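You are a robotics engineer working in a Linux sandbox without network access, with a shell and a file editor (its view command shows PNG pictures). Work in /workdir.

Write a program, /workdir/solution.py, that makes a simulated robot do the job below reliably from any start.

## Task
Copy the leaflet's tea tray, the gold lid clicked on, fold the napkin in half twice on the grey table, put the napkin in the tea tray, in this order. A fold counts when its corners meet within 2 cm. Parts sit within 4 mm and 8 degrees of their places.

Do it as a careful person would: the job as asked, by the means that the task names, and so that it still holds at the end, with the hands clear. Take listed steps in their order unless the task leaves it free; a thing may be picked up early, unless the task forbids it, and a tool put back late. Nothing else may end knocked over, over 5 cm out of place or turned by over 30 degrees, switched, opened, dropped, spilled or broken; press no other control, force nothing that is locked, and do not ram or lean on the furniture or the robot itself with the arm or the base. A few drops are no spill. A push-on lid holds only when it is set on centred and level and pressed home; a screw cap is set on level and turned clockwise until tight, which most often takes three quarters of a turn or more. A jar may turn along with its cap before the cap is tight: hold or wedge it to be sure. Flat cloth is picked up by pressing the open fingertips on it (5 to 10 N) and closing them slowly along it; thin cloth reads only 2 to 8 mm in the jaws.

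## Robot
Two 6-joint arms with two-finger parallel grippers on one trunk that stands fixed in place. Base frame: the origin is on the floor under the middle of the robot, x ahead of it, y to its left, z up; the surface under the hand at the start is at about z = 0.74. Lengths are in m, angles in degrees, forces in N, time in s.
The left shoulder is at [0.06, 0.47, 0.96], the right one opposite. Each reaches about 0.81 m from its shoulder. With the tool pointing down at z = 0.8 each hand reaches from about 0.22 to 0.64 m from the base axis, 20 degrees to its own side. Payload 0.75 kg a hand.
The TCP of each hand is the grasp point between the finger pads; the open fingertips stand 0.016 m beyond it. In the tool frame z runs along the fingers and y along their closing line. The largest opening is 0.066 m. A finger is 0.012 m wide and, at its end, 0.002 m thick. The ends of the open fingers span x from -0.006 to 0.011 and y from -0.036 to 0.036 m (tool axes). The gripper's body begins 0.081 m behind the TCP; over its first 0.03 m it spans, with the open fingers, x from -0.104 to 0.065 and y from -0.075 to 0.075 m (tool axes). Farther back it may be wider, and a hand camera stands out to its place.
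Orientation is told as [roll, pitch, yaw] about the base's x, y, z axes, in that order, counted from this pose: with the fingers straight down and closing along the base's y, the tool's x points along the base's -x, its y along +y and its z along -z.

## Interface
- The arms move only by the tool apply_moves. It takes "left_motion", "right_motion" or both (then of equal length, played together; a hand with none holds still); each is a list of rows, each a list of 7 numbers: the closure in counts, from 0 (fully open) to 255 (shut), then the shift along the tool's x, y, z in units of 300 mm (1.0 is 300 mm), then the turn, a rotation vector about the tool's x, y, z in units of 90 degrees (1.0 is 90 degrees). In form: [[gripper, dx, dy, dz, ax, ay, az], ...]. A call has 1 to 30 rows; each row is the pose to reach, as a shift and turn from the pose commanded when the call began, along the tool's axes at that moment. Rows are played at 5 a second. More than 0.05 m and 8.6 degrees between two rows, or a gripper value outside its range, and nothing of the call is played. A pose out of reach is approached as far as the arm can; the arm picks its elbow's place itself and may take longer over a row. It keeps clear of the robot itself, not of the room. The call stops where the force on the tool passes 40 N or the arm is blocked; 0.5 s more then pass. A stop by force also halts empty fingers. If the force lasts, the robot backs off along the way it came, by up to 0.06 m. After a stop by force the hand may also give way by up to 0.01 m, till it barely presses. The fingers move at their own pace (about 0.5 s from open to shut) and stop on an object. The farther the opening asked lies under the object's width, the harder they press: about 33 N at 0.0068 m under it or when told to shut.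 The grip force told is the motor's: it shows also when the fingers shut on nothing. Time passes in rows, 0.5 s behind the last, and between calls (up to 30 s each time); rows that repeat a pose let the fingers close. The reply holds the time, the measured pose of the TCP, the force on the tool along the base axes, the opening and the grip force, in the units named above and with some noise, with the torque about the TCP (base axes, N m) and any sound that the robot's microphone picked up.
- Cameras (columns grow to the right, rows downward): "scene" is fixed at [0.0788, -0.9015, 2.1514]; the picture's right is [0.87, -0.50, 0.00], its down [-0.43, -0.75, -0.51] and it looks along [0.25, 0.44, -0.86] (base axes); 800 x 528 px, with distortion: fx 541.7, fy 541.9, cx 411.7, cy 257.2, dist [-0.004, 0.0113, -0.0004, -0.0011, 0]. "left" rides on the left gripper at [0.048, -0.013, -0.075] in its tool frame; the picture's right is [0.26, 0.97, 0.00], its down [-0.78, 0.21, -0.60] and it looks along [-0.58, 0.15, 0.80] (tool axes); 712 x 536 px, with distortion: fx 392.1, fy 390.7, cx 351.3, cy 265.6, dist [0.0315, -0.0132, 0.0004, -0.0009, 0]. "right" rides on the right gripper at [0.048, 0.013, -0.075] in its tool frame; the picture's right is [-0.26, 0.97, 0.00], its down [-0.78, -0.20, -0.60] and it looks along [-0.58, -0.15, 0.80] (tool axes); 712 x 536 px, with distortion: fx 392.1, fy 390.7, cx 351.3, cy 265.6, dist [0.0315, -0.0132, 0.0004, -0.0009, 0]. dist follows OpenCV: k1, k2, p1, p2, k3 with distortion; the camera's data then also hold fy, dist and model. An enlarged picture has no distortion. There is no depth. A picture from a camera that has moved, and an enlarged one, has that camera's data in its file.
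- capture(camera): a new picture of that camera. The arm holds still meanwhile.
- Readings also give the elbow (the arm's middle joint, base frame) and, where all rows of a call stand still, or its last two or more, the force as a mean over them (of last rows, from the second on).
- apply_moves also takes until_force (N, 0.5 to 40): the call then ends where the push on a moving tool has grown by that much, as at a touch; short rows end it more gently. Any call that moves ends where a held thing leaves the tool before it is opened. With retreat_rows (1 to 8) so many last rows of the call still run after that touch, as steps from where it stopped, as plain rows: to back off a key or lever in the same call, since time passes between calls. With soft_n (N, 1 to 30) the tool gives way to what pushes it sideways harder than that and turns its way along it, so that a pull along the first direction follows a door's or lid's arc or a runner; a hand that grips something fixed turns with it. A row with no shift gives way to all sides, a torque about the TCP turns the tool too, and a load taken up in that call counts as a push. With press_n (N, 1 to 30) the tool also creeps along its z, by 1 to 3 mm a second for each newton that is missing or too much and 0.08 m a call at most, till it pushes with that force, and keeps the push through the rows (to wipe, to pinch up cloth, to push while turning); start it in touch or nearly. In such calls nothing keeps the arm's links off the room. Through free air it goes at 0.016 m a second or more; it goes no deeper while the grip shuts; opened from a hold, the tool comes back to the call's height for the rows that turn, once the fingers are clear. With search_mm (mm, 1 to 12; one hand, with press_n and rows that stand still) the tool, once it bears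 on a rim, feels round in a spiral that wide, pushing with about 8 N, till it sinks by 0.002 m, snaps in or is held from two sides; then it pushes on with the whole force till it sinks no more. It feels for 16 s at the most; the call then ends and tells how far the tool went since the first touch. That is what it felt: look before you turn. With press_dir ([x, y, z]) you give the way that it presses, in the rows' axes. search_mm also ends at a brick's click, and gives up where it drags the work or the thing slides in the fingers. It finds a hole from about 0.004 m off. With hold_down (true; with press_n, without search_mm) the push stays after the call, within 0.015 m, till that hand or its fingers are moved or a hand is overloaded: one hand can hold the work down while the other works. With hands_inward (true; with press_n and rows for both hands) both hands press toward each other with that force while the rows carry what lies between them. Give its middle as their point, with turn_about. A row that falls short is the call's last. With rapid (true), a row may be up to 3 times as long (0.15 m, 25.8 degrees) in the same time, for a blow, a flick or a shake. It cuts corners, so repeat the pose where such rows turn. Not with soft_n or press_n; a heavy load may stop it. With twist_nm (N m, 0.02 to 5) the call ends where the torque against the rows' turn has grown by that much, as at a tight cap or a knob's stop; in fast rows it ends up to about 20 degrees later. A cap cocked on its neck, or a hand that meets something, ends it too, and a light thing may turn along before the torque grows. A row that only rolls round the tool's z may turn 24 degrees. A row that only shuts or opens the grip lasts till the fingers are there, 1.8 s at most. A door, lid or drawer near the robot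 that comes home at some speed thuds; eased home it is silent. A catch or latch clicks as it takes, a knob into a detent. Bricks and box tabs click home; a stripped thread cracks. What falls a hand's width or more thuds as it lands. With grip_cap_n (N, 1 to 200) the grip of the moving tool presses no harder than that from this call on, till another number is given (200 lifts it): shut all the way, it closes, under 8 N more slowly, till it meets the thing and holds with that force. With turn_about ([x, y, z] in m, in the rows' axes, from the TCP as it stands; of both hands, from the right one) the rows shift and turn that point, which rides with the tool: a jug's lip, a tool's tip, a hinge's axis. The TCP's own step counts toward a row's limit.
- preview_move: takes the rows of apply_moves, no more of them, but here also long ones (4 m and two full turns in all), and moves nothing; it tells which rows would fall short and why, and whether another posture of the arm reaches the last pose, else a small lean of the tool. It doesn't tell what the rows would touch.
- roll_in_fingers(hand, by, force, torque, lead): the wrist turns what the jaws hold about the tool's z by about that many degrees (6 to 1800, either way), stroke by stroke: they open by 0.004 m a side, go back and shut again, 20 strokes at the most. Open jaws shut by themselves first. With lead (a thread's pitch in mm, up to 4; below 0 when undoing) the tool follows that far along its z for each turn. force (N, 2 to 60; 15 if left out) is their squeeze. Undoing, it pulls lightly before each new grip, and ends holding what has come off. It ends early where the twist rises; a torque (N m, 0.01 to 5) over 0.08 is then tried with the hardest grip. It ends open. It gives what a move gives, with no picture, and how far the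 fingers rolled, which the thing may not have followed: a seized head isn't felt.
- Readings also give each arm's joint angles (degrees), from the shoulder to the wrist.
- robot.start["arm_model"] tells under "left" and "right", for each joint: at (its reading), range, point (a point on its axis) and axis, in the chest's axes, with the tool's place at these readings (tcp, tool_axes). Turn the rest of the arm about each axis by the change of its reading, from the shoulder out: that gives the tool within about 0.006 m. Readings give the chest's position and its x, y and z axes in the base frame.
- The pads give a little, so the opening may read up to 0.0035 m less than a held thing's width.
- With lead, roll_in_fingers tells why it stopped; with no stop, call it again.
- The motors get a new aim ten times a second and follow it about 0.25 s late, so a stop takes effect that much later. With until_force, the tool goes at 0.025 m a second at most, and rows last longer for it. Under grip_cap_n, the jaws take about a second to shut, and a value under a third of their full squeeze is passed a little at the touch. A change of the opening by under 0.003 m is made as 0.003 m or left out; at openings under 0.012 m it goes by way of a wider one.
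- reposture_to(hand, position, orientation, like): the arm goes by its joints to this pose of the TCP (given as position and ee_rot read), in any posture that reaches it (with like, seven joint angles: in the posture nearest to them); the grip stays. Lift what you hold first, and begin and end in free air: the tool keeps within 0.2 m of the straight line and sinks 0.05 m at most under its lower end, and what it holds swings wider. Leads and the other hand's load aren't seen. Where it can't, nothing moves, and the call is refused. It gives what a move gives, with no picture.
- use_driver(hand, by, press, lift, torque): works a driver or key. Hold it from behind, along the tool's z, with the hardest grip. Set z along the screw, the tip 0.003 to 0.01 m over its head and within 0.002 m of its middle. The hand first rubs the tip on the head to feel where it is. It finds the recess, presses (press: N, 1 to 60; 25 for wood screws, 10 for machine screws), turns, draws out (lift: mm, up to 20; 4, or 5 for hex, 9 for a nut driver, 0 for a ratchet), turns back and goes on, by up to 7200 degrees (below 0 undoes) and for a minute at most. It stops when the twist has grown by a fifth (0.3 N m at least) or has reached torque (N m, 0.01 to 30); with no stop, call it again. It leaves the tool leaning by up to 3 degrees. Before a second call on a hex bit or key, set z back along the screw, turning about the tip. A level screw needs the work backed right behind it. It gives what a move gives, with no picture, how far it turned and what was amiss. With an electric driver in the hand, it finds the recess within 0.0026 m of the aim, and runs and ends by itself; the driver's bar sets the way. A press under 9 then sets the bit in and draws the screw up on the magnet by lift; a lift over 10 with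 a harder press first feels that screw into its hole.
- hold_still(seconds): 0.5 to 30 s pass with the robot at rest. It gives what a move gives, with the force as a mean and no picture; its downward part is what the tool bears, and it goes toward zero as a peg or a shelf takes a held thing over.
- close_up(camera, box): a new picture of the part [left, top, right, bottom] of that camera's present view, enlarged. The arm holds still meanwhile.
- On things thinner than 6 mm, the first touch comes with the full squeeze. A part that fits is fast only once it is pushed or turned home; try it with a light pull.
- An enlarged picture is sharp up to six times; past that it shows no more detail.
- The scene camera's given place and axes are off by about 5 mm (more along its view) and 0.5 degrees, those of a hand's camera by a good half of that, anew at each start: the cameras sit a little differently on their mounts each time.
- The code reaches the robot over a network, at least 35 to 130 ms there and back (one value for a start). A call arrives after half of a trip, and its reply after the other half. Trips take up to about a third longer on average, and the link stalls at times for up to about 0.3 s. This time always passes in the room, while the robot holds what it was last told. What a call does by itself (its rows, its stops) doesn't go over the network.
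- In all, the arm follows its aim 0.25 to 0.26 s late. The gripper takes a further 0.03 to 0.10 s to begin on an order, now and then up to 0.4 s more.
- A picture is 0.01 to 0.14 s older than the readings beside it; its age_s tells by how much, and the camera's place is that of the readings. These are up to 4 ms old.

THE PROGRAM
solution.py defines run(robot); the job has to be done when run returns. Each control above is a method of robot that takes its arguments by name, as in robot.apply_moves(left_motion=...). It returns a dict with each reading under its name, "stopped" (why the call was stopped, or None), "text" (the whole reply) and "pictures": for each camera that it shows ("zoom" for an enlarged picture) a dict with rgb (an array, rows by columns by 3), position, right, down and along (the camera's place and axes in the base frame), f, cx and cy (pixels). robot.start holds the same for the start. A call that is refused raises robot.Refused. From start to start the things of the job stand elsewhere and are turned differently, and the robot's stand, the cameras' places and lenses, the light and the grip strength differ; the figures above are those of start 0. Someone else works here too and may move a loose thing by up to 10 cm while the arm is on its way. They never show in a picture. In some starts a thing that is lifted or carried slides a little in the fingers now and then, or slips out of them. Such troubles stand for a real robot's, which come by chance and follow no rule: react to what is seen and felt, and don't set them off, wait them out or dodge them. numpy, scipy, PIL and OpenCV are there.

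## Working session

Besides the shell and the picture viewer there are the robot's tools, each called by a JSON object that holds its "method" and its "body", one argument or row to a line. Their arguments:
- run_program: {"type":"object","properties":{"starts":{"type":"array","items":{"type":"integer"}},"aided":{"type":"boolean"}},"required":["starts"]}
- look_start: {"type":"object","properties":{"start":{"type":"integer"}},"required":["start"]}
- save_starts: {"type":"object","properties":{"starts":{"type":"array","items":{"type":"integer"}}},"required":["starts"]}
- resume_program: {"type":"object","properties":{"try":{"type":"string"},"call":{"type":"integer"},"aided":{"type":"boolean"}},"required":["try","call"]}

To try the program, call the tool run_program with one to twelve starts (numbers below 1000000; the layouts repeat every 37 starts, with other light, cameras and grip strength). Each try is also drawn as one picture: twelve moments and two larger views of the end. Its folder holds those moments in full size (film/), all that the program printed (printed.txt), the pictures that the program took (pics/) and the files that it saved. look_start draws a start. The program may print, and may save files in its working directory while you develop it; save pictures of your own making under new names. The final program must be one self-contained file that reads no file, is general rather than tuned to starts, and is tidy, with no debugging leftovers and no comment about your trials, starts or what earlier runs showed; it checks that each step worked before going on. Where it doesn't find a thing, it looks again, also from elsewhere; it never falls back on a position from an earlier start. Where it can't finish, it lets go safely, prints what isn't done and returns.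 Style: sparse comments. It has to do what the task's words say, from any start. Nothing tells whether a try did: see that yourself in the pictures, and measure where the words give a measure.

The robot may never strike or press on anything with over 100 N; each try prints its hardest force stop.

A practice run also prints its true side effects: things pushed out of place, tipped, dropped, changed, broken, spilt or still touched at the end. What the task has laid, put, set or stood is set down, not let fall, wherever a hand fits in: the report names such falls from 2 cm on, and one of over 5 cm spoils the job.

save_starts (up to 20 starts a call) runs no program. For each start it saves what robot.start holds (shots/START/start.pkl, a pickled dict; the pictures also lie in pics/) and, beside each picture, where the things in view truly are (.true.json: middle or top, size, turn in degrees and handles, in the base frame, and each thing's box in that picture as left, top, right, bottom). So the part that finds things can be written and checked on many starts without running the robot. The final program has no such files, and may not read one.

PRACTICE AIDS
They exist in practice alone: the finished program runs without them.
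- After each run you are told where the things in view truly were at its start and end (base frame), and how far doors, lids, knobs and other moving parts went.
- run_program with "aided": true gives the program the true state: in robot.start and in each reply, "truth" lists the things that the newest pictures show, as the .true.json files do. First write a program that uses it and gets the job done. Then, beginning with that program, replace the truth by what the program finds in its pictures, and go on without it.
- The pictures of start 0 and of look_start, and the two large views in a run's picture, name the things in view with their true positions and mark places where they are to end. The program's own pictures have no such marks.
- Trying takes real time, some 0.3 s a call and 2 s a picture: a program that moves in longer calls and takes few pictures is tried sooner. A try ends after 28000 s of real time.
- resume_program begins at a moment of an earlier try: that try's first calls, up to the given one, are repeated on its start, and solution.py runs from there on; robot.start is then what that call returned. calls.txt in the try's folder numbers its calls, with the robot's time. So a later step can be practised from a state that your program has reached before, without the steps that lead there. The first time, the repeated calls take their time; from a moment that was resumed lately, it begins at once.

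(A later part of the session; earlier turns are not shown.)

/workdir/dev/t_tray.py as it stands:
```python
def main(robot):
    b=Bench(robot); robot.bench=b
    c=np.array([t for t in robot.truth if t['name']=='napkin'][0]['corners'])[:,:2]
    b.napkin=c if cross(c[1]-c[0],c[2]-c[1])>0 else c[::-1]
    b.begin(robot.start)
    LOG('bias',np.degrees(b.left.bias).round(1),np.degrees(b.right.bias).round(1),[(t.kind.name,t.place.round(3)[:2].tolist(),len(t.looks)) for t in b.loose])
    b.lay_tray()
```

```bash
cd /workdir; ls; wc -l src/*.py dev/t_n2.py dev/t_tray.py dev/util.py dev/rec.py; cat dev/mk.sh; cat src/a_kin.py src/c_arm.py
```

```text
dev
pics
runs
shots
solution.py
src
start0
   111 src/a_kin.py
   381 src/b_see.py
   244 src/c_arm.py
   409 src/d_job.py
   355 src/e_cloth.py
   232 dev/t_n2.py
     7 dev/t_tray.py
   154 dev/util.py
    35 dev/rec.py
  1928 total
#!/bin/bash
cd /workdir; cat src/[a-e]_*.py dev/rec.py dev/util.py dev/$1.py > solution.py; python -c "import ast;ast.parse(open('solution.py').read())"
import cv2
import numpy as np
from scipy.optimize import least_squares
from scipy.spatial.transform import Rotation

UP = np.array([0.0, 0.0, 1.0])
DOWN_AXES = np.diag([-1.0, 1.0, -1.0])
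SHOULDER = {"left": np.array([0.06, 0.47, 0.96]), "right": np.array([0.06, -0.47, 0.96])}
UPPER_ARM, FOREARM, HAND = np.array([0.0595, 0.0, 0.3]), 0.3, 0.2
JOINT_LOW = np.radians([-170, -100, 14, -170, 8, -170])
JOINT_HIGH = np.radians([170, 68, 172, 170, 122, 170])
REACH, FULL_OPENING = 0.598, 0.066
BIAS_SPREAD = 0.03
STIFFNESS = np.array([216.0, 216, 216, 72, 72, 72])
PINCH = np.array([0.0035, 0.0, 0.015])


class Trouble(Exception):
    """A step did not work."""


def norm(v):
    return np.linalg.norm(v, axis=-1)


def unit(v):
    return v / (norm(v)[..., None] + 1e-12)


def at(xy, z):
    return np.array([xy[0], xy[1], z])


def cross(a, b):
    return a[..., 0] * b[..., 1] - a[..., 1] * b[..., 0]


def compose(outer, inner):
    return outer[0] + outer[1] @ inner[0], outer[1] @ inner[1]


def relative(frame, pose):
    return frame[1].T @ (pose[0] - frame[0]), frame[1].T @ pose[1]


def swing(a, b):
    """The shortest turn that takes direction a to b."""
    normal = np.cross(a, b)
    return turn(unit(normal if norm(normal) > 1e-9 else np.array([1.0, 0, 0])) * np.arctan2(norm(normal), a @ b))


def axes_about(axis):
    return swing(UP, axis)


def turn(vector):
    return cv2.Rodrigues(np.asarray(vector, float))[0]


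def turn_vector(matrix):
    return Rotation.from_matrix(matrix).as_rotvec()


def about_y(a):
    return turn([0, a, 0])


def about_z(a):
    return turn([0, 0, a])


def hand_axes(heading, lean=0.0, spin=0.0):
    """Tool axes with the fingers leaning from straight down toward the heading (degrees)."""
    a, b, c = np.radians([heading, lean, spin])
    return about_z(a) @ about_y(-b) @ about_z(c) @ DOWN_AXES


def forward(side, q):
    upper = about_z(q[0]) @ about_y(q[1])
    fore = upper @ about_y(q[2])
    axes = fore @ about_z(q[3]) @ about_y(q[4]) @ about_z(q[5])
    return SHOULDER[side] + upper @ UPPER_ARM + FOREARM * fore[:, 2] + HAND * axes[:, 2], axes


def joint_axes(side, q):
    """A point on each joint's axis, and the axes."""
    frames = [about_z(q[0])]
    for about, angle in zip((about_y, about_y, about_z, about_y, about_z), q[1:]):
        frames.append(frames[-1] @ about(angle))
    elbow = SHOULDER[side] + frames[1] @ UPPER_ARM
    wrist = elbow + FOREARM * frames[2][:, 2]
    return np.array([SHOULDER[side]] * 2 + [elbow] * 2 + [wrist] * 2), np.array([f[:, i] for f, i in zip(frames, (2, 1, 1, 2, 1, 2))])


def inverse(side, place, axes):
    wrist = place - HAND * axes[:, 2] - SHOULDER[side]
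    span, upper, crook = norm(wrist), norm(UPPER_ARM), np.arctan2(UPPER_ARM[0], UPPER_ARM[2])
    rise = np.arccos(np.clip((upper ** 2 + span ** 2 - FOREARM ** 2) / (2 * upper * span), -1, 1))
    bend = np.arccos(np.clip((span ** 2 - upper ** 2 - FOREARM ** 2) / (2 * upper * FOREARM), -1, 1))
    q = [np.arctan2(wrist[1], wrist[0]), np.arctan2(norm(wrist[:2]), wrist[2]) - rise - crook, bend + crook]
    m = (about_z(q[0]) @ about_y(q[1] + q[2])).T @ axes
    return np.array(q + [np.arctan2(m[1, 2], m[0, 2]), np.arccos(np.clip(m[2, 2], -1, 1)), np.arctan2(m[2, 1], -m[2, 0])])


def joint_slack(q):
    """How far each joint's aim lies from the joint under gravity, and the half width of its friction band."""
    upper, fore, hand = np.sin([q[1] + 0.196, q[1] + q[2], q[1] + q[2] + q[4]])
    shoulder = 0.92 * upper + 0.6 * fore + 0.14 * hand
    sag = [0, -shoulder, -0.6 * fore - 0.1 * hand, 0, -0.4 * hand, 0]
    band = [0.26, 0.1 + 0.57 * abs(shoulder), 0.52, 0.2, 0.2, 0.35]
    return np.radians(sag), np.radians(band)


def hand_points(opening):
    """Points on the outside of the fingers, the camera and the gripper's body, in the tool frame."""
    points = []
    for s in (0, 0.006, 0.012, 0.02, 0.03, 0.04, 0.052, 0.065, 0.08):
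        for x in np.linspace(-0.0012 - 0.36 * s, 0.0086 + 0.205 * s, 3):
            points += [(x, side * (opening / 2 + y), 0.015 - s) for side in (1, -1) for y in (0.1 * s, 0.0023 + 0.42 * s)]
    points += [(x, y, -0.07) for x in (0.035, 0.05, 0.065) for y in (-0.03, -0.01, 0.01, 0.03)]
    points += [(x, y, -0.081) for x in np.linspace(-0.104, 0.03, 7) for y in np.linspace(-0.075, 0.075, 7)]
    points += [(0.065, y, z) for y in np.linspace(-0.06, 0.06, 5) for z in (-0.081, -0.11, -0.14)]
    return np.array(points)


def body_points(kind):
    a, z = (g.ravel() for g in np.meshgrid(np.linspace(0, 2 * np.pi, 12, endpoint=False), np.linspace(0, kind.height, 4)))
    return np.c_[kind.radius * np.cos(a), kind.radius * np.sin(a), z]


class Arm:
    """One arm, moved in calibrated coordinates, with its joints' sag and friction fed forward."""

    STILL = np.radians([0.025, 0.025, 0.035, 0.08, 0.08, 0.25])

    def __init__(self, robot, readings, side):
        self.robot, self.readings, self.side = robot, readings, side
        self.shoulder, self.outward = SHOULDER[side], 1 if side == "left" else -1
        s = self.outward
        sight = np.array([[0.256 * s, 0.967, 0], [-0.7755, 0.205 * s, -0.597], [-0.577, 0.153 * s, 0.802]]).T
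        self.camera = np.array([0.048, -0.013 * s, -0.075]), turn(turn_vector(sight))
        self.bias = np.zeros(6)
        self.greys, self.grey = [], np.array([145.0, 150.0, 150.0])
        self.grip, self.held = 0.0, None
        self.aim, self.synced = None, False
        self.guess_aim()
        camera, share = View(robot.start["pictures"][side], self).fit_camera()
        if share > 0.6:
            self.camera = camera
        self.first = View(robot.start["pictures"][side], self)
        self.room = cv2.distanceTransform(self.first.clear.astype(np.uint8), cv2.DIST_L2, 3)

    def read(self, name):
        return self.readings[f"{self.side}_{name}"]

    def joints(self):
        axes = Rotation.from_euler("xyz", self.read("ee_rot"), degrees=True).as_matrix() @ DOWN_AXES
        return inverse(self.side, np.array(self.read("position")), axes)

    def pose(self):
        return forward(self.side, self.joints() + self.bias)

    def bearing(self, place):
        return np.degrees(np.arctan2(place[1] - self.shoulder[1], place[0] - self.shoulder[0]))

    def span(self, place, axes):
        return norm(place - HAND * axes[:, 2] - self.shoulder)

    def reaches(self, place, axes, margin=0.0):
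        if self.span(place, axes) > REACH - margin:
            return False
        q = inverse(self.side, place, axes)
        return bool(np.all(q > JOINT_LOW + 8 * margin) and np.all(q < JOINT_HIGH - 8 * margin))

    def drawn_in(self, place, axes):
        """The pose, pulled toward the shoulder if it is out of reach."""
        inward = at(unit((self.shoulder - place + HAND * axes[:, 2])[:2]), 0)
        for _ in range(300):
            if self.span(place, axes) < REACH - 0.001 and inverse(self.side, place, axes)[1] < JOINT_HIGH[1]:
                break
            place = place + 0.001 * inward
        return place, axes

    def tilted(self, tips, axes, toward, margin=0.004):
        """The fingertips' pose, tilted toward a direction as little as the reach needs."""
        pivot = np.cross(UP, at(toward, 0))
        turned = (turn(pivot * np.radians(angle)) @ axes for angle in sorted(range(-60, 61), key=abs))
        return tips, next((t for t in turned if self.reaches(tips - t @ PINCH, t, margin)), axes)

    def margins(self, pose, points):
        """How far the points would show from the picture's border and the open fingers, at their own distance."""
        eye, axes = compose(pose, self.camera)
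        local = (points - eye) @ axes
        spots = local[:, :2] / np.maximum(local[:, 2:], 0.01) * self.first.f + self.first.centre
        columns, rows = np.clip(spots, 0, np.array(self.room.shape[::-1]) - 1).astype(int).T
        return self.room[rows, columns] * norm(local) / self.first.f

    def note(self, reply):
        if "out of reach" in reply["text"]:
            reply["stopped"] = reply["stopped"] or "a pose was out of reach"
        self.readings.update(reply)
        return reply

    def look(self):
        view = View(self.robot.capture(camera=self.side)["pictures"][self.side], self)
        view.note_grey()
        return view

    def guess_aim(self):
        q = self.joints()
        self.aim, self.synced = q + joint_slack(q)[0], False

    def resync(self):
        """Makes the commanded pose known again; only in free air."""
        if self.synced:
            return
        self.guess_aim()
        place, axes = forward(self.side, self.aim)
        angles = Rotation.from_matrix(axes @ DOWN_AXES).as_euler("xyz", degrees=True)
        try:
            self.note(self.robot.reposture_to(hand=self.side, position=place.tolist(), orientation=angles.tolist(),
                                              like=self.read("joint angles")))
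            self.synced = True
        except self.robot.Refused:
            pass

    def line(self, stops, step=0.036, start=None):
        """Poses along straight lines through the stops, one a row, slowing down at each stop."""
        place, axes = start or self.pose()
        poses = []
        for i, (goal, goal_axes) in enumerate(stops):
            rotation = turn_vector(goal_axes @ axes.T)
            count = int(np.ceil(max(norm(goal - place) / step, np.degrees(norm(rotation)) / 6.5) + 1e-6))
            shares = np.arange(1, count + 1) / count
            if norm(goal - place) / count > (0.004 if i == len(stops) - 1 else 0.016):
                shares = np.r_[0.35 / count, shares[:-1], 1 - 0.4 / count, 1 - 0.1 / count, 1]
            poses += [self.drawn_in(place + s * (goal - place), turn(s * rotation) @ axes) for s in shares]
            place, axes = goal, goal_axes
        return poses

    def aims_for(self, poses, trim=False):
        q = self.joints()
        sag, band = joint_slack(q)
        lead = self.aim - q - sag
        excess = (lead - np.clip(lead, -band, band)) * trim
        aims, anchor, lead = [], q, np.zeros(6)
        for place, axes in poses:
            goal = inverse(self.side, place, axes) - self.bias
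            moving = abs(goal - anchor) > self.STILL
            lead = np.where(moving, np.sign(goal - anchor), lead)
            anchor = np.where(moving, goal, anchor)
            sag, band = joint_slack(goal)
            aims.append(goal + sag + band * lead + excess * (excess * lead > 0))
        return aims

    def row_for(self, aim):
        shift, axes = relative(forward(self.side, self.aim), forward(self.side, aim))
        return [self.grip, *(shift / 0.3).tolist(), *(turn_vector(axes) / (np.pi / 2)).tolist()]

    def move(self, *stops, step=0.036, **options):
        return play({self: self.aims_for(self.line(stops, step))}, **options)

    def settle(self, place, axes, within=0.0007, tries=4):
        for _ in range(tries):
            if norm(self.pose()[0] - place) < within and norm(turn_vector(axes @ self.pose()[1].T)) < 0.012:
                break
            play({self: self.aims_for(self.line([(place, axes)], 0.012), trim=True)})

    def pressing_aim(self, force):
        """The aim at which the fingertips press straight down from where they are, driven by the shoulder alone."""
        q = self.joints()
        points, pivots = joint_axes(self.side, q + self.bias)
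        sag, band = joint_slack(q)
        return q + sag - force * np.cross(pivots, self.tips() - points)[:, 2] / STIFFNESS + band * [0, 1, 0, 0, 0, 0]

    def tips(self):
        place, axes = self.pose()
        return place + axes @ PINCH

    def relax(self):
        """Stops pressing on whatever the hand touches."""
        q = self.joints()
        return play({self: [q + joint_slack(q)[0]]})

    def open_to(self, opening):
        self.grip = float(np.clip(255 * (1 - opening / FULL_OPENING), 0, 255))

    def set_opening(self, opening, **options):
        self.open_to(opening)
        return play({self: [self.aim]}, **options)

    def feel(self, rows, **options):
        """Plays rows under force control, after which the commanded pose is no longer known."""
        reply = self.note(self.robot.apply_moves(**{f"{self.side}_motion": rows}, **options))
        self.guess_aim()
        return reply


def play(plans, **options):
    """Plays joint aims, a row each, for one arm or both."""
    arms = list(plans)
    steps = [np.array([arm.aim for arm in arms])]
    for i in range(max(len(aims) for aims in plans.values())):
        last, aims = steps[-1], np.array([plans[arm][min(i, len(plans[arm]) - 1)] for arm in arms])
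        for count in range(1 + int(abs(aims - last).max() / 0.3), 99):
            between = np.linspace(last, aims, count + 1)
            changes = [relative(forward(arm.side, a[k]), forward(arm.side, b[k])) for k, arm in enumerate(arms) for a, b in zip(between, between[1:])]
            if all(norm(shift) < 0.047 and norm(turn_vector(axes)) < 0.14 for shift, axes in changes):
                break
        steps += list(between[1:])
    for begin in range(1, len(steps), 30):
        reply = send({arm: [aims[i] for aims in steps[begin:begin + 30]] for i, arm in enumerate(arms)}, **options)
        if reply["stopped"]:
            break
    return reply


def send(plans, openings=None, **options):
    """One call with the joint aims as they are, and with an opening for each row if these are given."""
    rows = {f"{arm.side}_motion": [] for arm in plans}
    for arm, aims in plans.items():
        for i, aim in enumerate(aims):
            if openings is not None:
                arm.open_to(openings[i])
            rows[f"{arm.side}_motion"].append(arm.row_for(aim))
    reply = arm.note(arm.robot.apply_moves(**rows, **options))
    for arm, aims in plans.items():
        arm.aim = aims[-1]
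        if reply["stopped"]:
            arm.guess_aim()
    return reply


def glide(stops, step):
    """Takes the fingertips of one hand, or of both in step, through stops: {arm: (fingertips, axes)}."""
    now = {arm: (arm.tips(), arm.pose()[1]) for arm in stops[0]}
    poses = {arm: [] for arm in now}
    for stop in stops:
        turns = {arm: turn_vector(stop[arm][1] @ now[arm][1].T) for arm in now}
        count = 1 + int(max(max(norm(stop[arm][0] - now[arm][0]) / step, np.degrees(norm(turns[arm])) / 4) for arm in now))
        shares = np.arange(1, count + 1) / count
        if stop is stops[-1]:
            shares = np.r_[shares[:-1], 1 - 0.4 / count, 1 - 0.1 / count, 1]
        for arm, (tips, axes) in now.items():
            for share in shares:
                turned = turn(share * turns[arm]) @ axes
                poses[arm].append(arm.drawn_in(tips + share * (stop[arm][0] - tips) - turned @ PINCH, turned))
        now = stop
    return play({arm: arm.aims_for(poses[arm]) for arm in poses})


def press(forces):
    """Presses the fingertips straight down where they touch."""
    aims = {arm: arm.pressing_aim(force) for arm, force in forces.items()}
    return play({arm: [*np.linspace(arm.aim, aim, 4)[1:], aim] for arm, aim in aims.items()})
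```

```bash
cd /workdir; cat src/d_job.py
```

```text
PARTS_AREA = (0.2, 0.0), (0.84, 0.66)


def clearance(points, things):
    """The least distance from points to the things, taken as cylinders."""
    least = 1.0
    for thing in things:
        offsets = points - thing.place
        z = offsets @ thing.axis
        out = np.sqrt(np.maximum((offsets ** 2).sum(-1) - z ** 2, 0)) - thing.kind.radius
        up = np.maximum(z - thing.kind.height, -z)
        least = min(least, np.where((out > 0) & (up > 0), np.hypot(out, up), np.maximum(out, up)).min())
    return least


class Held:
    """A part in the fingers, with its pose in the tool frame."""

    def __init__(self, kind, local):
        self.kind, self.local = kind, local

    def seen_from(self, tool):
        fit = Fit(*compose(tool, self.local))
        fit.kind = self.kind
        return fit

    def tool_for(self, place, axis, axes):
        """The tool's pose, as near the given axes as can be, that stands the part on a place."""
        axes = swing(axes @ self.local[1][:, 2], axis) @ axes
        return place - axes @ self.local[0], axes


class Bench:
    """The two arms and what they know of the table."""

    def __init__(self, robot):
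        readings = dict(robot.start)
        self.left, self.right = self.arms = [Arm(robot, readings, side) for side in ("left", "right")]
        self.tray = Thing(None)
        self.loose, self.placed, self.landmarks = [], [], [self.tray]

    def calibrate(self):
        calibrate(self.arms, self.landmarks)

    def doubt(self, arm):
        """How far the tilt of the arm's camera may be off."""
        count = sum(1 if thing.kind else 3 for thing in self.landmarks for look in thing.looks if look[0] is arm)
        return 0.05 if count < 8 else 0.02

    def obstacles(self, but=None):
        return [thing for thing in self.loose + self.placed if thing is not but]

    def free(self, pose):
        """Whether the open hand at that pose keeps off the things, the tray and the robot's own body."""
        points = pose[0] + hand_points(FULL_OPENING) @ pose[1].T
        over_tray = np.all(abs((points - self.tray.place) @ self.tray.axes[:, :2]) < TRAY_HALF + 0.01, 1)
        return clearance(points, self.obstacles()) > 0.01 and np.all(points[over_tray, 2] > TABLE_Z + TRAY_HEIGHT + 0.01) and points[:, 0].min() > 0.165

    def route(self, arm, goal, margin=0.014):
        """The lowest way to a pose, up, across and down, that keeps the hand and its load off everything."""
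        start, points = arm.pose(), hand_points(FULL_OPENING if arm.held is None else arm.read("opening"))
        if arm.held:
            points = np.vstack([points, arm.held.local[0] + body_points(arm.held.kind) @ arm.held.local[1].T])
        across = np.cross(unit(at(goal[0] - start[0], 0)), UP)
        middle = turn(turn_vector(goal[1] @ start[1].T) / 2) @ start[1]
        for lift in np.arange(0, 0.2, 0.015):
            for aside in (0, 0.05, -0.05, 0.1, -0.1):
                lows = [TABLE_Z + TRAY_HEIGHT * (p[1] < -0.1) + 0.012 - (points @ axes.T)[:, 2].min() + lift for p, axes in (start, goal)]
                ends = [(at(p, max(p[2], *lows)), axes) for p, axes in (start, goal)]
                stops = [ends[0]] + [((ends[0][0] + ends[1][0]) / 2 + aside * across, middle)] * bool(aside) + [ends[1]]
                poses = arm.line(stops[1:], 0.02, stops[0])
                if all(arm.reaches(*pose) and pose[0][0] > 0.23 for pose in poses):
                    if clearance(np.vstack([p + points @ axes.T for p, axes in poses[1:-1] or poses]), self.obstacles()) > margin:
                        return stops[int(norm(ends[0][0] - start[0]) < 0.002):] + [goal] * bool(norm(ends[1][0] - goal[0]) > 1e-6)
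        return None

    def travel(self, arm, goal):
        stops = self.route(arm, goal) or self.route(arm, goal, 0.002)
        if stops is None:
            stops = [(at(arm.pose()[0], max(arm.pose()[0][2], 0.95)), arm.pose()[1]), self.rest_pose(arm, 0.97),
                     (at(goal[0], max(goal[0][2], 0.95)), goal[1]), goal]
        reply = arm.move(*stops)
        self.check_hold(arm)
        if reply["stopped"]:
            raise Trouble(f"the {arm.side} arm was stopped on its way: {reply['stopped']}")

    def check_hold(self, arm):
        if arm.held and arm.read("opening") < arm.held.kind.width * 0.6 - 0.004:
            name, arm.held = arm.held.kind.name, None
            raise Trouble(f"the {name} slipped out")

    @staticmethod
    def rest_pose(arm, z=0.95):
        return np.array([0.42, 0.33 * arm.outward, z]), hand_axes(-20 * arm.outward)

    def park(self, arm):
        if arm.pose()[0][1] * arm.outward < 0.25:
            self.travel(arm, self.rest_pose(arm))

    @staticmethod
    def view_pose(arm, point, distance, swivel=0):
        """A pose from which the point shows clear of the fingers, from as straight above as the arm can."""
        ray = unit(np.array([0.002, 0, 0.06]) - arm.camera[0])
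        for lean in range(-18, 50, 4):
            axes = hand_axes(arm.bearing(point) + swivel, lean)
            place = point - axes @ (arm.camera[0] + distance * ray)
            if arm.reaches(place, axes, 0.01) and place[0] > 0.24:
                return place, axes
        return None

    def notice(self, view, low, high):
        """Enters the loose parts that a picture shows within an area."""
        doubt = self.doubt(view.arm)
        wanted = list(PARTS)
        for thing in self.placed + [view.arm.held] * bool(view.arm.held):
            wanted.remove(thing.kind)
        seen = []
        for fit in view.find_parts(dict.fromkeys(wanted), low, high, doubt, self.placed):
            if any(norm((fit.place - thing.place)[:2]) < 0.035 for thing in self.placed):
                continue
            same = [thing for thing in self.loose if thing.kind is fit.kind and thing not in seen]
            same.sort(key=lambda thing: norm((thing.place - fit.place)[:2]))
            known = same and any(look[0] is view.arm for look in same[0].looks)
            if same and norm((same[0].place - fit.place)[:2]) < (0.004 + 1.6 * doubt * norm(fit.place - view.eye) + 0.015 * (not known)):
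                thing = same[0]
            else:
                if same and len(same) + sum(thing.kind is fit.kind for thing in seen) >= wanted.count(fit.kind):
                    self.loose.remove(same[0])
                thing = Thing(fit.kind)
                self.loose.append(thing)
                self.landmarks.append(thing)
            thing.seen(view, fit)
            seen.append(thing)
        self.calibrate()
        return seen

    def search(self, arm, low, high, found, distance=0.36):
        """Looks over an area, from the pose that shows most that is unseen, till found() or all is seen."""
        cells = np.array([(x, y, TABLE_Z + 0.02) for x in np.arange(low[0], high[0], 0.025) for y in np.arange(low[1], high[1], 0.025)])
        need = np.ones(len(cells))
        poses = [self.view_pose(arm, cell, distance, swivel) for cell in cells[::11] for swivel in (-35, 0, 35)]
        poses = [pose for pose in poses if pose]
        steep = [unit(compose(pose, arm.camera)[0] - cells)[:, 2] for pose in poses]
        shown = [(arm.margins(pose, cells) > 0.03) * np.clip(3 * sine - 1.6, 0, 0.9) for pose, sine in zip(poses, steep)]
        for _ in range(10):
            if found() or not poses:
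                break
            gains = np.array(shown) @ need
            best = int(np.argmax(gains))
            if gains[best] < 4:
                break
            need *= 1 - shown.pop(best)
            self.travel(arm, poses.pop(best))
            self.notice(arm.look(), low, high)
        return found()

    def find_tray(self):
        arm = self.right
        for point in ((0.45, -0.38), (0.5, -0.28), (0.5, -0.5), (0.38, -0.2), (0.58, -0.4)):
            self.travel(arm, self.view_pose(arm, at(point, TABLE_Z), 0.38))
            view = arm.look()
            fit = view.find_tray(self.doubt(arm))
            if fit and fit.share > 0.6 and fit.count > 200:
                self.tray.seen(view, fit)
                self.calibrate()
                break
        else:
            raise Trouble("the tray was not found")
        for offset, distance, swivel in (((0.08, -0.06), 0.22, -30), ((0.08, 0.09), 0.2, 25)):
            pose = self.view_pose(arm, self.tray.place + self.tray.axes @ at(offset, TRAY_HEIGHT), distance, swivel)
            if pose:
                self.travel(arm, pose)
                self.see_tray(arm.look(), 2)

    def see_tray(self, view, slack=1.0):
        things = self.obstacles() + ([view.arm.held.seen_from(view.tool)] if view.arm.held else [])
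        mark = self.tray.axes.T @ (view.tool[0] - self.tray.place) * [1, 1, 0]

        def edges(place, axes, eye):
            return tray_edges(place - axes @ mark, axes, eye)

        spread = np.array([0.003, 0.003, 0.002, 0.008, 0.008, 0.01]) * slack
        fit = view.fit(edges, self.tray.place + self.tray.axes @ mark, self.tray.axes, spread, things, TRAY_TINT)
        fit.place = fit.place - fit.axes @ mark
        if fit.share < 0.45 or fit.count < 30:
            return None
        if fit.count > 100:
            self.tray.seen(view, fit)
            self.calibrate()
        return fit

    @staticmethod
    def grasp_pose(kind, place, heading, lean):
        axes = hand_axes(heading, lean)
        return place + max(kind.grasp, 0.003 + 0.006 * abs(np.sin(np.radians(lean)))) * UP - axes @ PINCH, axes

    def grasp_costs(self, arm, kind, place, lean, opening, things):
        """For each heading at which the hand can hold the part at that place: (cost, heading)."""
        points, costs = hand_points(opening), []
        for swivel in range(-120, 121, 10):
            tool, axes = self.grasp_pose(kind, place, arm.bearing(place) + swivel, lean)
            if arm.reaches(tool, axes, 0.008) and arm.reaches(tool + 0.04 * UP, axes, 0.004):
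                hand = tool + points @ axes.T
                room = clearance(np.vstack([hand, hand + 0.025 * UP, hand - 0.03 * axes[:, 2]]), things)
                if room > 0.001 and hand[points[:, 2] < 0, 2].min() > TABLE_Z + 0.008:
                    tight = max(0.016 - room, 0) / 0.003
                    straight = max(0.45 - inverse(arm.side, tool, axes)[4], 0) / 0.1
                    stretch = max(arm.span(tool, axes) - 0.57, 0) / 0.015
                    costs.append((tight ** 2 + straight ** 2 + stretch ** 2 + (swivel / 60) ** 2, arm.bearing(place) + swivel))
        return costs

    def plan(self, arm, thing, goals):
        """The lean and headings with which the arm takes the part and sets it on one of the goals (place, cost)."""
        kind, things, best = thing.kind, self.obstacles(thing), None
        for lean in (0, 5, 10, 15, 20, 25, 30, 35, 40, 45, 50):
            if best and best[0] < (lean / 14) ** 2:
                break
            takes = self.grasp_costs(arm, kind, thing.place, lean, min(kind.width + 0.02, FULL_OPENING), things)
            for place, cost in goals if takes else ():
                near = [other for other in things if norm((other.place - place)[:2]) > 0.01]
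                for put, heading in self.grasp_costs(arm, kind, place, lean, kind.width + 0.006, near):
                    total = (lean / 14) ** 2 + min(takes)[0] + cost + put
                    if best is None or total < best[0]:
                        best = total, lean, min(takes)[1], place, heading
        return best and best[1:]

    def spots(self, arm, thing):
        """Free places between the arms where a part can wait for the other hand, with their costs."""
        other, spots = self.arms[arm is self.left], []
        for x in (0.36, 0.39, 0.42, 0.46):
            for y in (-0.06, -0.03, 0.0, 0.03):
                place = np.array([x, y, TABLE_Z])
                room = clearance(place[None] + 0.005 * UP, self.obstacles(thing))
                inside = self.napkin_depth(place)
                if room > 0.07 and abs(inside) > 0.035:
                    stretch = max(norm((place - other.shoulder)[:2]) - 0.55, 0) / 0.025
                    spots.append((place + 0.0015 * (inside > 0) * UP, stretch ** 2 + max(0.13 - room, 0) * 30))
        return spots

    def napkin_depth(self, place):
        corners = self.napkin
        return min(cross(unit(b - a), place[:2] - a) for a, b in zip(corners, np.roll(corners, -1, 0)))

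    def see_held(self, view, slack=1.0):
        held = view.arm.held
        guess = held.seen_from(view.tool)
        fit = view.fit_part(held.kind, guess.place, guess.axis, np.array([0.002, 0.002, 0.002, 0.04, 0.04, 0]) * slack)
        if fit.share < 0.5 and slack < 2:
            return self.see_held(view, 3)
        if fit.share > 0.4:
            held.local = relative(view.tool, (fit.place, fit.axes))
        LOG(f"   held {held.kind.name} share {fit.share:.2f} n {fit.count} at {np.round(held.local[0] * 1000, 1)} tilt {np.round(np.degrees(fit.axis[:2]), 1)}")
        return fit.share > 0.4

    def take(self, arm, thing, goals):
        """Picks the part up, and returns the goal and the hand's axes for setting it down."""
        kind = thing.kind
        arm.open_to(FULL_OPENING)
        for _ in range(4):
            plan = self.plan(arm, thing, goals)
            if not plan:
                raise Trouble(f"the {arm.side} hand cannot get at the {kind.name}")
            lean, heading, goal, goal_heading = plan
            tool, axes = self.grasp_pose(kind, thing.place, heading, lean)
            back = max(kind.height - kind.grasp + 0.022, 0.04)
            above = back * UP - 0.03 * at(axes[:, 2], 0) - 0.012 * axes[:, 0]
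            self.travel(arm, arm.drawn_in(tool + above, axes))
            arm.resync()
            view = arm.look()
            expected = thing.place
            seen = self.notice(view, expected[:2] - 0.13, expected[:2] + 0.13)
            same = [other for other in seen if other.kind is kind and (other is thing or thing not in self.loose)]
            if not same:
                self.loose = [other for other in self.loose if other is not thing]
                raise Trouble(f"the {kind.name} is not where it was")
            thing = same[0]
            LOG(f"  take {kind.name} {arm.side} lean {lean} heading {heading:.0f} off {np.round((thing.last_seen()[0] - expected) * 1000, 1)}")
            if norm((thing.place - expected)[:2]) < 0.012:
                break
        else:
            raise Trouble(f"the {kind.name} does not stay put")
        place = thing.last_seen()[0]
        tool, axes = self.grasp_pose(kind, place, heading, lean)
        arm.open_to(kind.width + 0.02)
        over = tool + (kind.height - kind.grasp + 0.005) * UP
        arm.move((over, axes), step=0.015)
        arm.settle(over, axes, 0.0015, 2)
        arm.move((tool, axes), step=0.012)
        arm.settle(tool, axes, 0.0012, 2)
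        LOG(f"   miss {np.round(axes.T @ (arm.pose()[0] - tool) * 1000, 1)}")
        local = relative(arm.pose(), (place, np.eye(3)))
        arm.set_opening(0)
        self.loose.remove(thing)
        LOG(f"   opening {arm.read('opening')} force {arm.read('finger_force')}")
        if abs(arm.read("opening") + 0.0015 - kind.width) > 0.005:
            arm.set_opening(kind.width + 0.02)
            arm.move((tool + above, axes), step=0.015)
            raise Trouble(f"the grasp missed the {kind.name}")
        arm.held = Held(kind, (local[0] - [0, (local[0] + local[1][:, 2] * kind.grasp)[1], 0], local[1]))
        arm.move((tool + 0.015 * UP, axes), step=0.01)
        self.check_hold(arm)
        return goal, hand_axes(goal_heading, lean)

    def let_go(self, arm, extra):
        """Opens a little, and lifts the hand clear of the part."""
        kind, (place, axes) = arm.held.kind, arm.pose()
        arm.relax()
        arm.set_opening(kind.width + extra)
        arm.held = None
        arm.move((place + (kind.height - kind.grasp + 0.008) * UP, axes), step=0.012)
        arm.open_to(FULL_OPENING)
        arm.move((place + max(kind.height - kind.grasp + 0.03, 0.045) * UP - 0.03 * at(axes[:, 2], 0) - 0.012 * axes[:, 0], axes))
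        arm.resync()

    def set_down(self, arm, place, axes):
        held = arm.held
        tool, axes = held.tool_for(place, UP, axes)
        self.travel(arm, (tool + 0.016 * UP, axes))
        self.see_held(arm.look())
        tool, axes = held.tool_for(place, UP, axes)
        arm.move((tool + 0.006 * UP, axes), (tool - 0.005 * UP, axes), step=0.004)
        self.check_hold(arm)
        LOG(f"   set down {np.round((arm.pose()[0] - tool) * 1000, 1)} F {arm.read('wrist_force')}")
        thing = Thing(held.kind)
        thing.place = at(held.seen_from(arm.pose()).place, TABLE_Z)
        self.let_go(arm, 0.014)
        self.loose.append(thing)
        self.landmarks.append(thing)
        self.notice(arm.look(), place[:2] - 0.05, place[:2] + 0.05)

    def seat(self, arm, seat, drop, axes):
        """Sets the held part into its seat, given in the tray's frame, which it enters by drop."""
        held, tray = arm.held, (self.tray.place, self.tray.axes)
        tool, axes = held.tool_for(tray[0] + tray[1] @ seat, UP, axes)
        self.travel(arm, (tool + (drop + 0.014) * UP, axes))
        for gap in (0.005, 0.003, 0.003):
            view = arm.look()
            self.see_held(view)
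            fit = self.see_tray(view)
            LOG(f"   tray {fit and (round(fit.share, 2), fit.count, np.round((fit.place + fit.axes @ seat - tray[0] - tray[1] @ seat) * 1000, 1))}")
            if fit:
                local = relative(view.tool, (fit.place, fit.axes))
                tray = compose(arm.pose(), local)
            tool, axes = held.tool_for(tray[0] + tray[1] @ seat, UP, axes)
            miss = held.seen_from(arm.pose()).place - tray[0] - tray[1] @ seat
            LOG(f"   over seat {np.round(miss * 1000, 1)}")
            if gap < 0.005 and norm(miss[:2]) < 0.001:
                break
            arm.settle(tool + (drop + gap) * UP, axes, 0.0006)
            self.check_hold(arm)
        arm.move((tool - 0.004 * UP, axes), step=0.003)
        self.check_hold(arm)
        LOG(f"   seated {np.round((arm.pose()[0] - tool) * 1000, 1)} F {arm.read('wrist_force')}")
        if arm.pose()[0][2] - tool[2] > drop / 2:
            reply = arm.feel([[arm.grip] + [0] * 6] * 3, press_n=10, search_mm=4, press_dir=(axes.T @ -UP).tolist())
            LOG(f"   searched {np.round((arm.pose()[0] - tool) * 1000, 1)} {reply['stopped']} | {reply['text'][-300:]}")
        if held.kind is GOLD_LID:
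            reply = arm.feel([[arm.grip] + [0] * 6] * 10, press_n=26, press_dir=(axes.T @ -UP).tolist())
            LOG(f"   pressed {np.round((arm.pose()[0] - tool) * 1000, 1)} {reply['stopped']} | {reply['text'][-300:]}")
        self.let_go(arm, 0.008)
        thing = Thing(held.kind, TABLE_Z + seat[2])
        thing.place = self.tray.place + self.tray.axes @ seat
        self.placed.append(thing)
        view = arm.look()
        fit = view.fit_part(held.kind, tray[0] + tray[1] @ seat, UP, [0.002, 0.002, 0.003, 0.05, 0.05, 0], self.obstacles(thing) if held.kind in (CUP, POT, CADDY) else ())
        tray = self.see_tray(view)
        if tray:
            top = tray.axes.T @ (fit.place + fit.axes @ thing.mark - tray.place) - thing.mark
            LOG(f"   after share {fit.share:.2f} off {np.round((top - seat) * 1000, 1)} tilt {np.round(np.degrees(tray.axes.T @ fit.axis)[:2], 1)}")
            thing.seat = at(top, seat[2])
        else:
            thing.seat = seat
        return thing

    def install(self, kind, seat, drop):
        for _ in range(6):
            try:
                def found():
                    return [thing for thing in self.loose if thing.kind is kind]
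                if not found() and not self.search(self.left, *PARTS_AREA, found):
                    raise Trouble(f"the {kind.name} was not found")
                thing = min(found(), key=lambda thing: thing.place[1])
                goals = [(self.tray.place + self.tray.axes @ seat, 0)]
                if norm((thing.place - self.right.shoulder)[:2]) < 0.64 and self.plan(self.right, thing, goals):
                    self.park(self.left)
                    return self.seat(self.right, seat, drop, self.take(self.right, thing, goals)[1])
                self.park(self.right)
                self.set_down(self.left, *self.take(self.left, thing, self.spots(self.left, thing)))
            except Trouble as trouble:
                print(trouble)
        raise Trouble(f"the {kind.name} is not in its place")

    def lay_tray(self):
        floor = TRAY_HEIGHT - SOCKET_DEPTH
        cup = self.install(CUP, at(SOCKETS[0], floor), SOCKET_DEPTH)
        self.install(CUP, at(SOCKETS[1], floor), SOCKET_DEPTH)
        self.install(STRAINER, cup.seat + 0.028 * UP, 0.026)
        pot = self.install(POT, at(SOCKETS[2], floor), SOCKET_DEPTH)
        caddy = self.install(CADDY, at(SOCKETS[3], floor), SOCKET_DEPTH)
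        self.install(POT_LID, pot.seat + 0.068 * UP, 0.007)
        self.install(GOLD_LID, caddy.seat + 0.056 * UP, 0.011)

    def begin(self):
        for arm in self.arms:
            arm.resync()
        self.find_tray()
        self.search(self.left, *PARTS_AREA, lambda: len(self.loose) == len(PARTS) and self.doubt(self.left) < 0.03)
```

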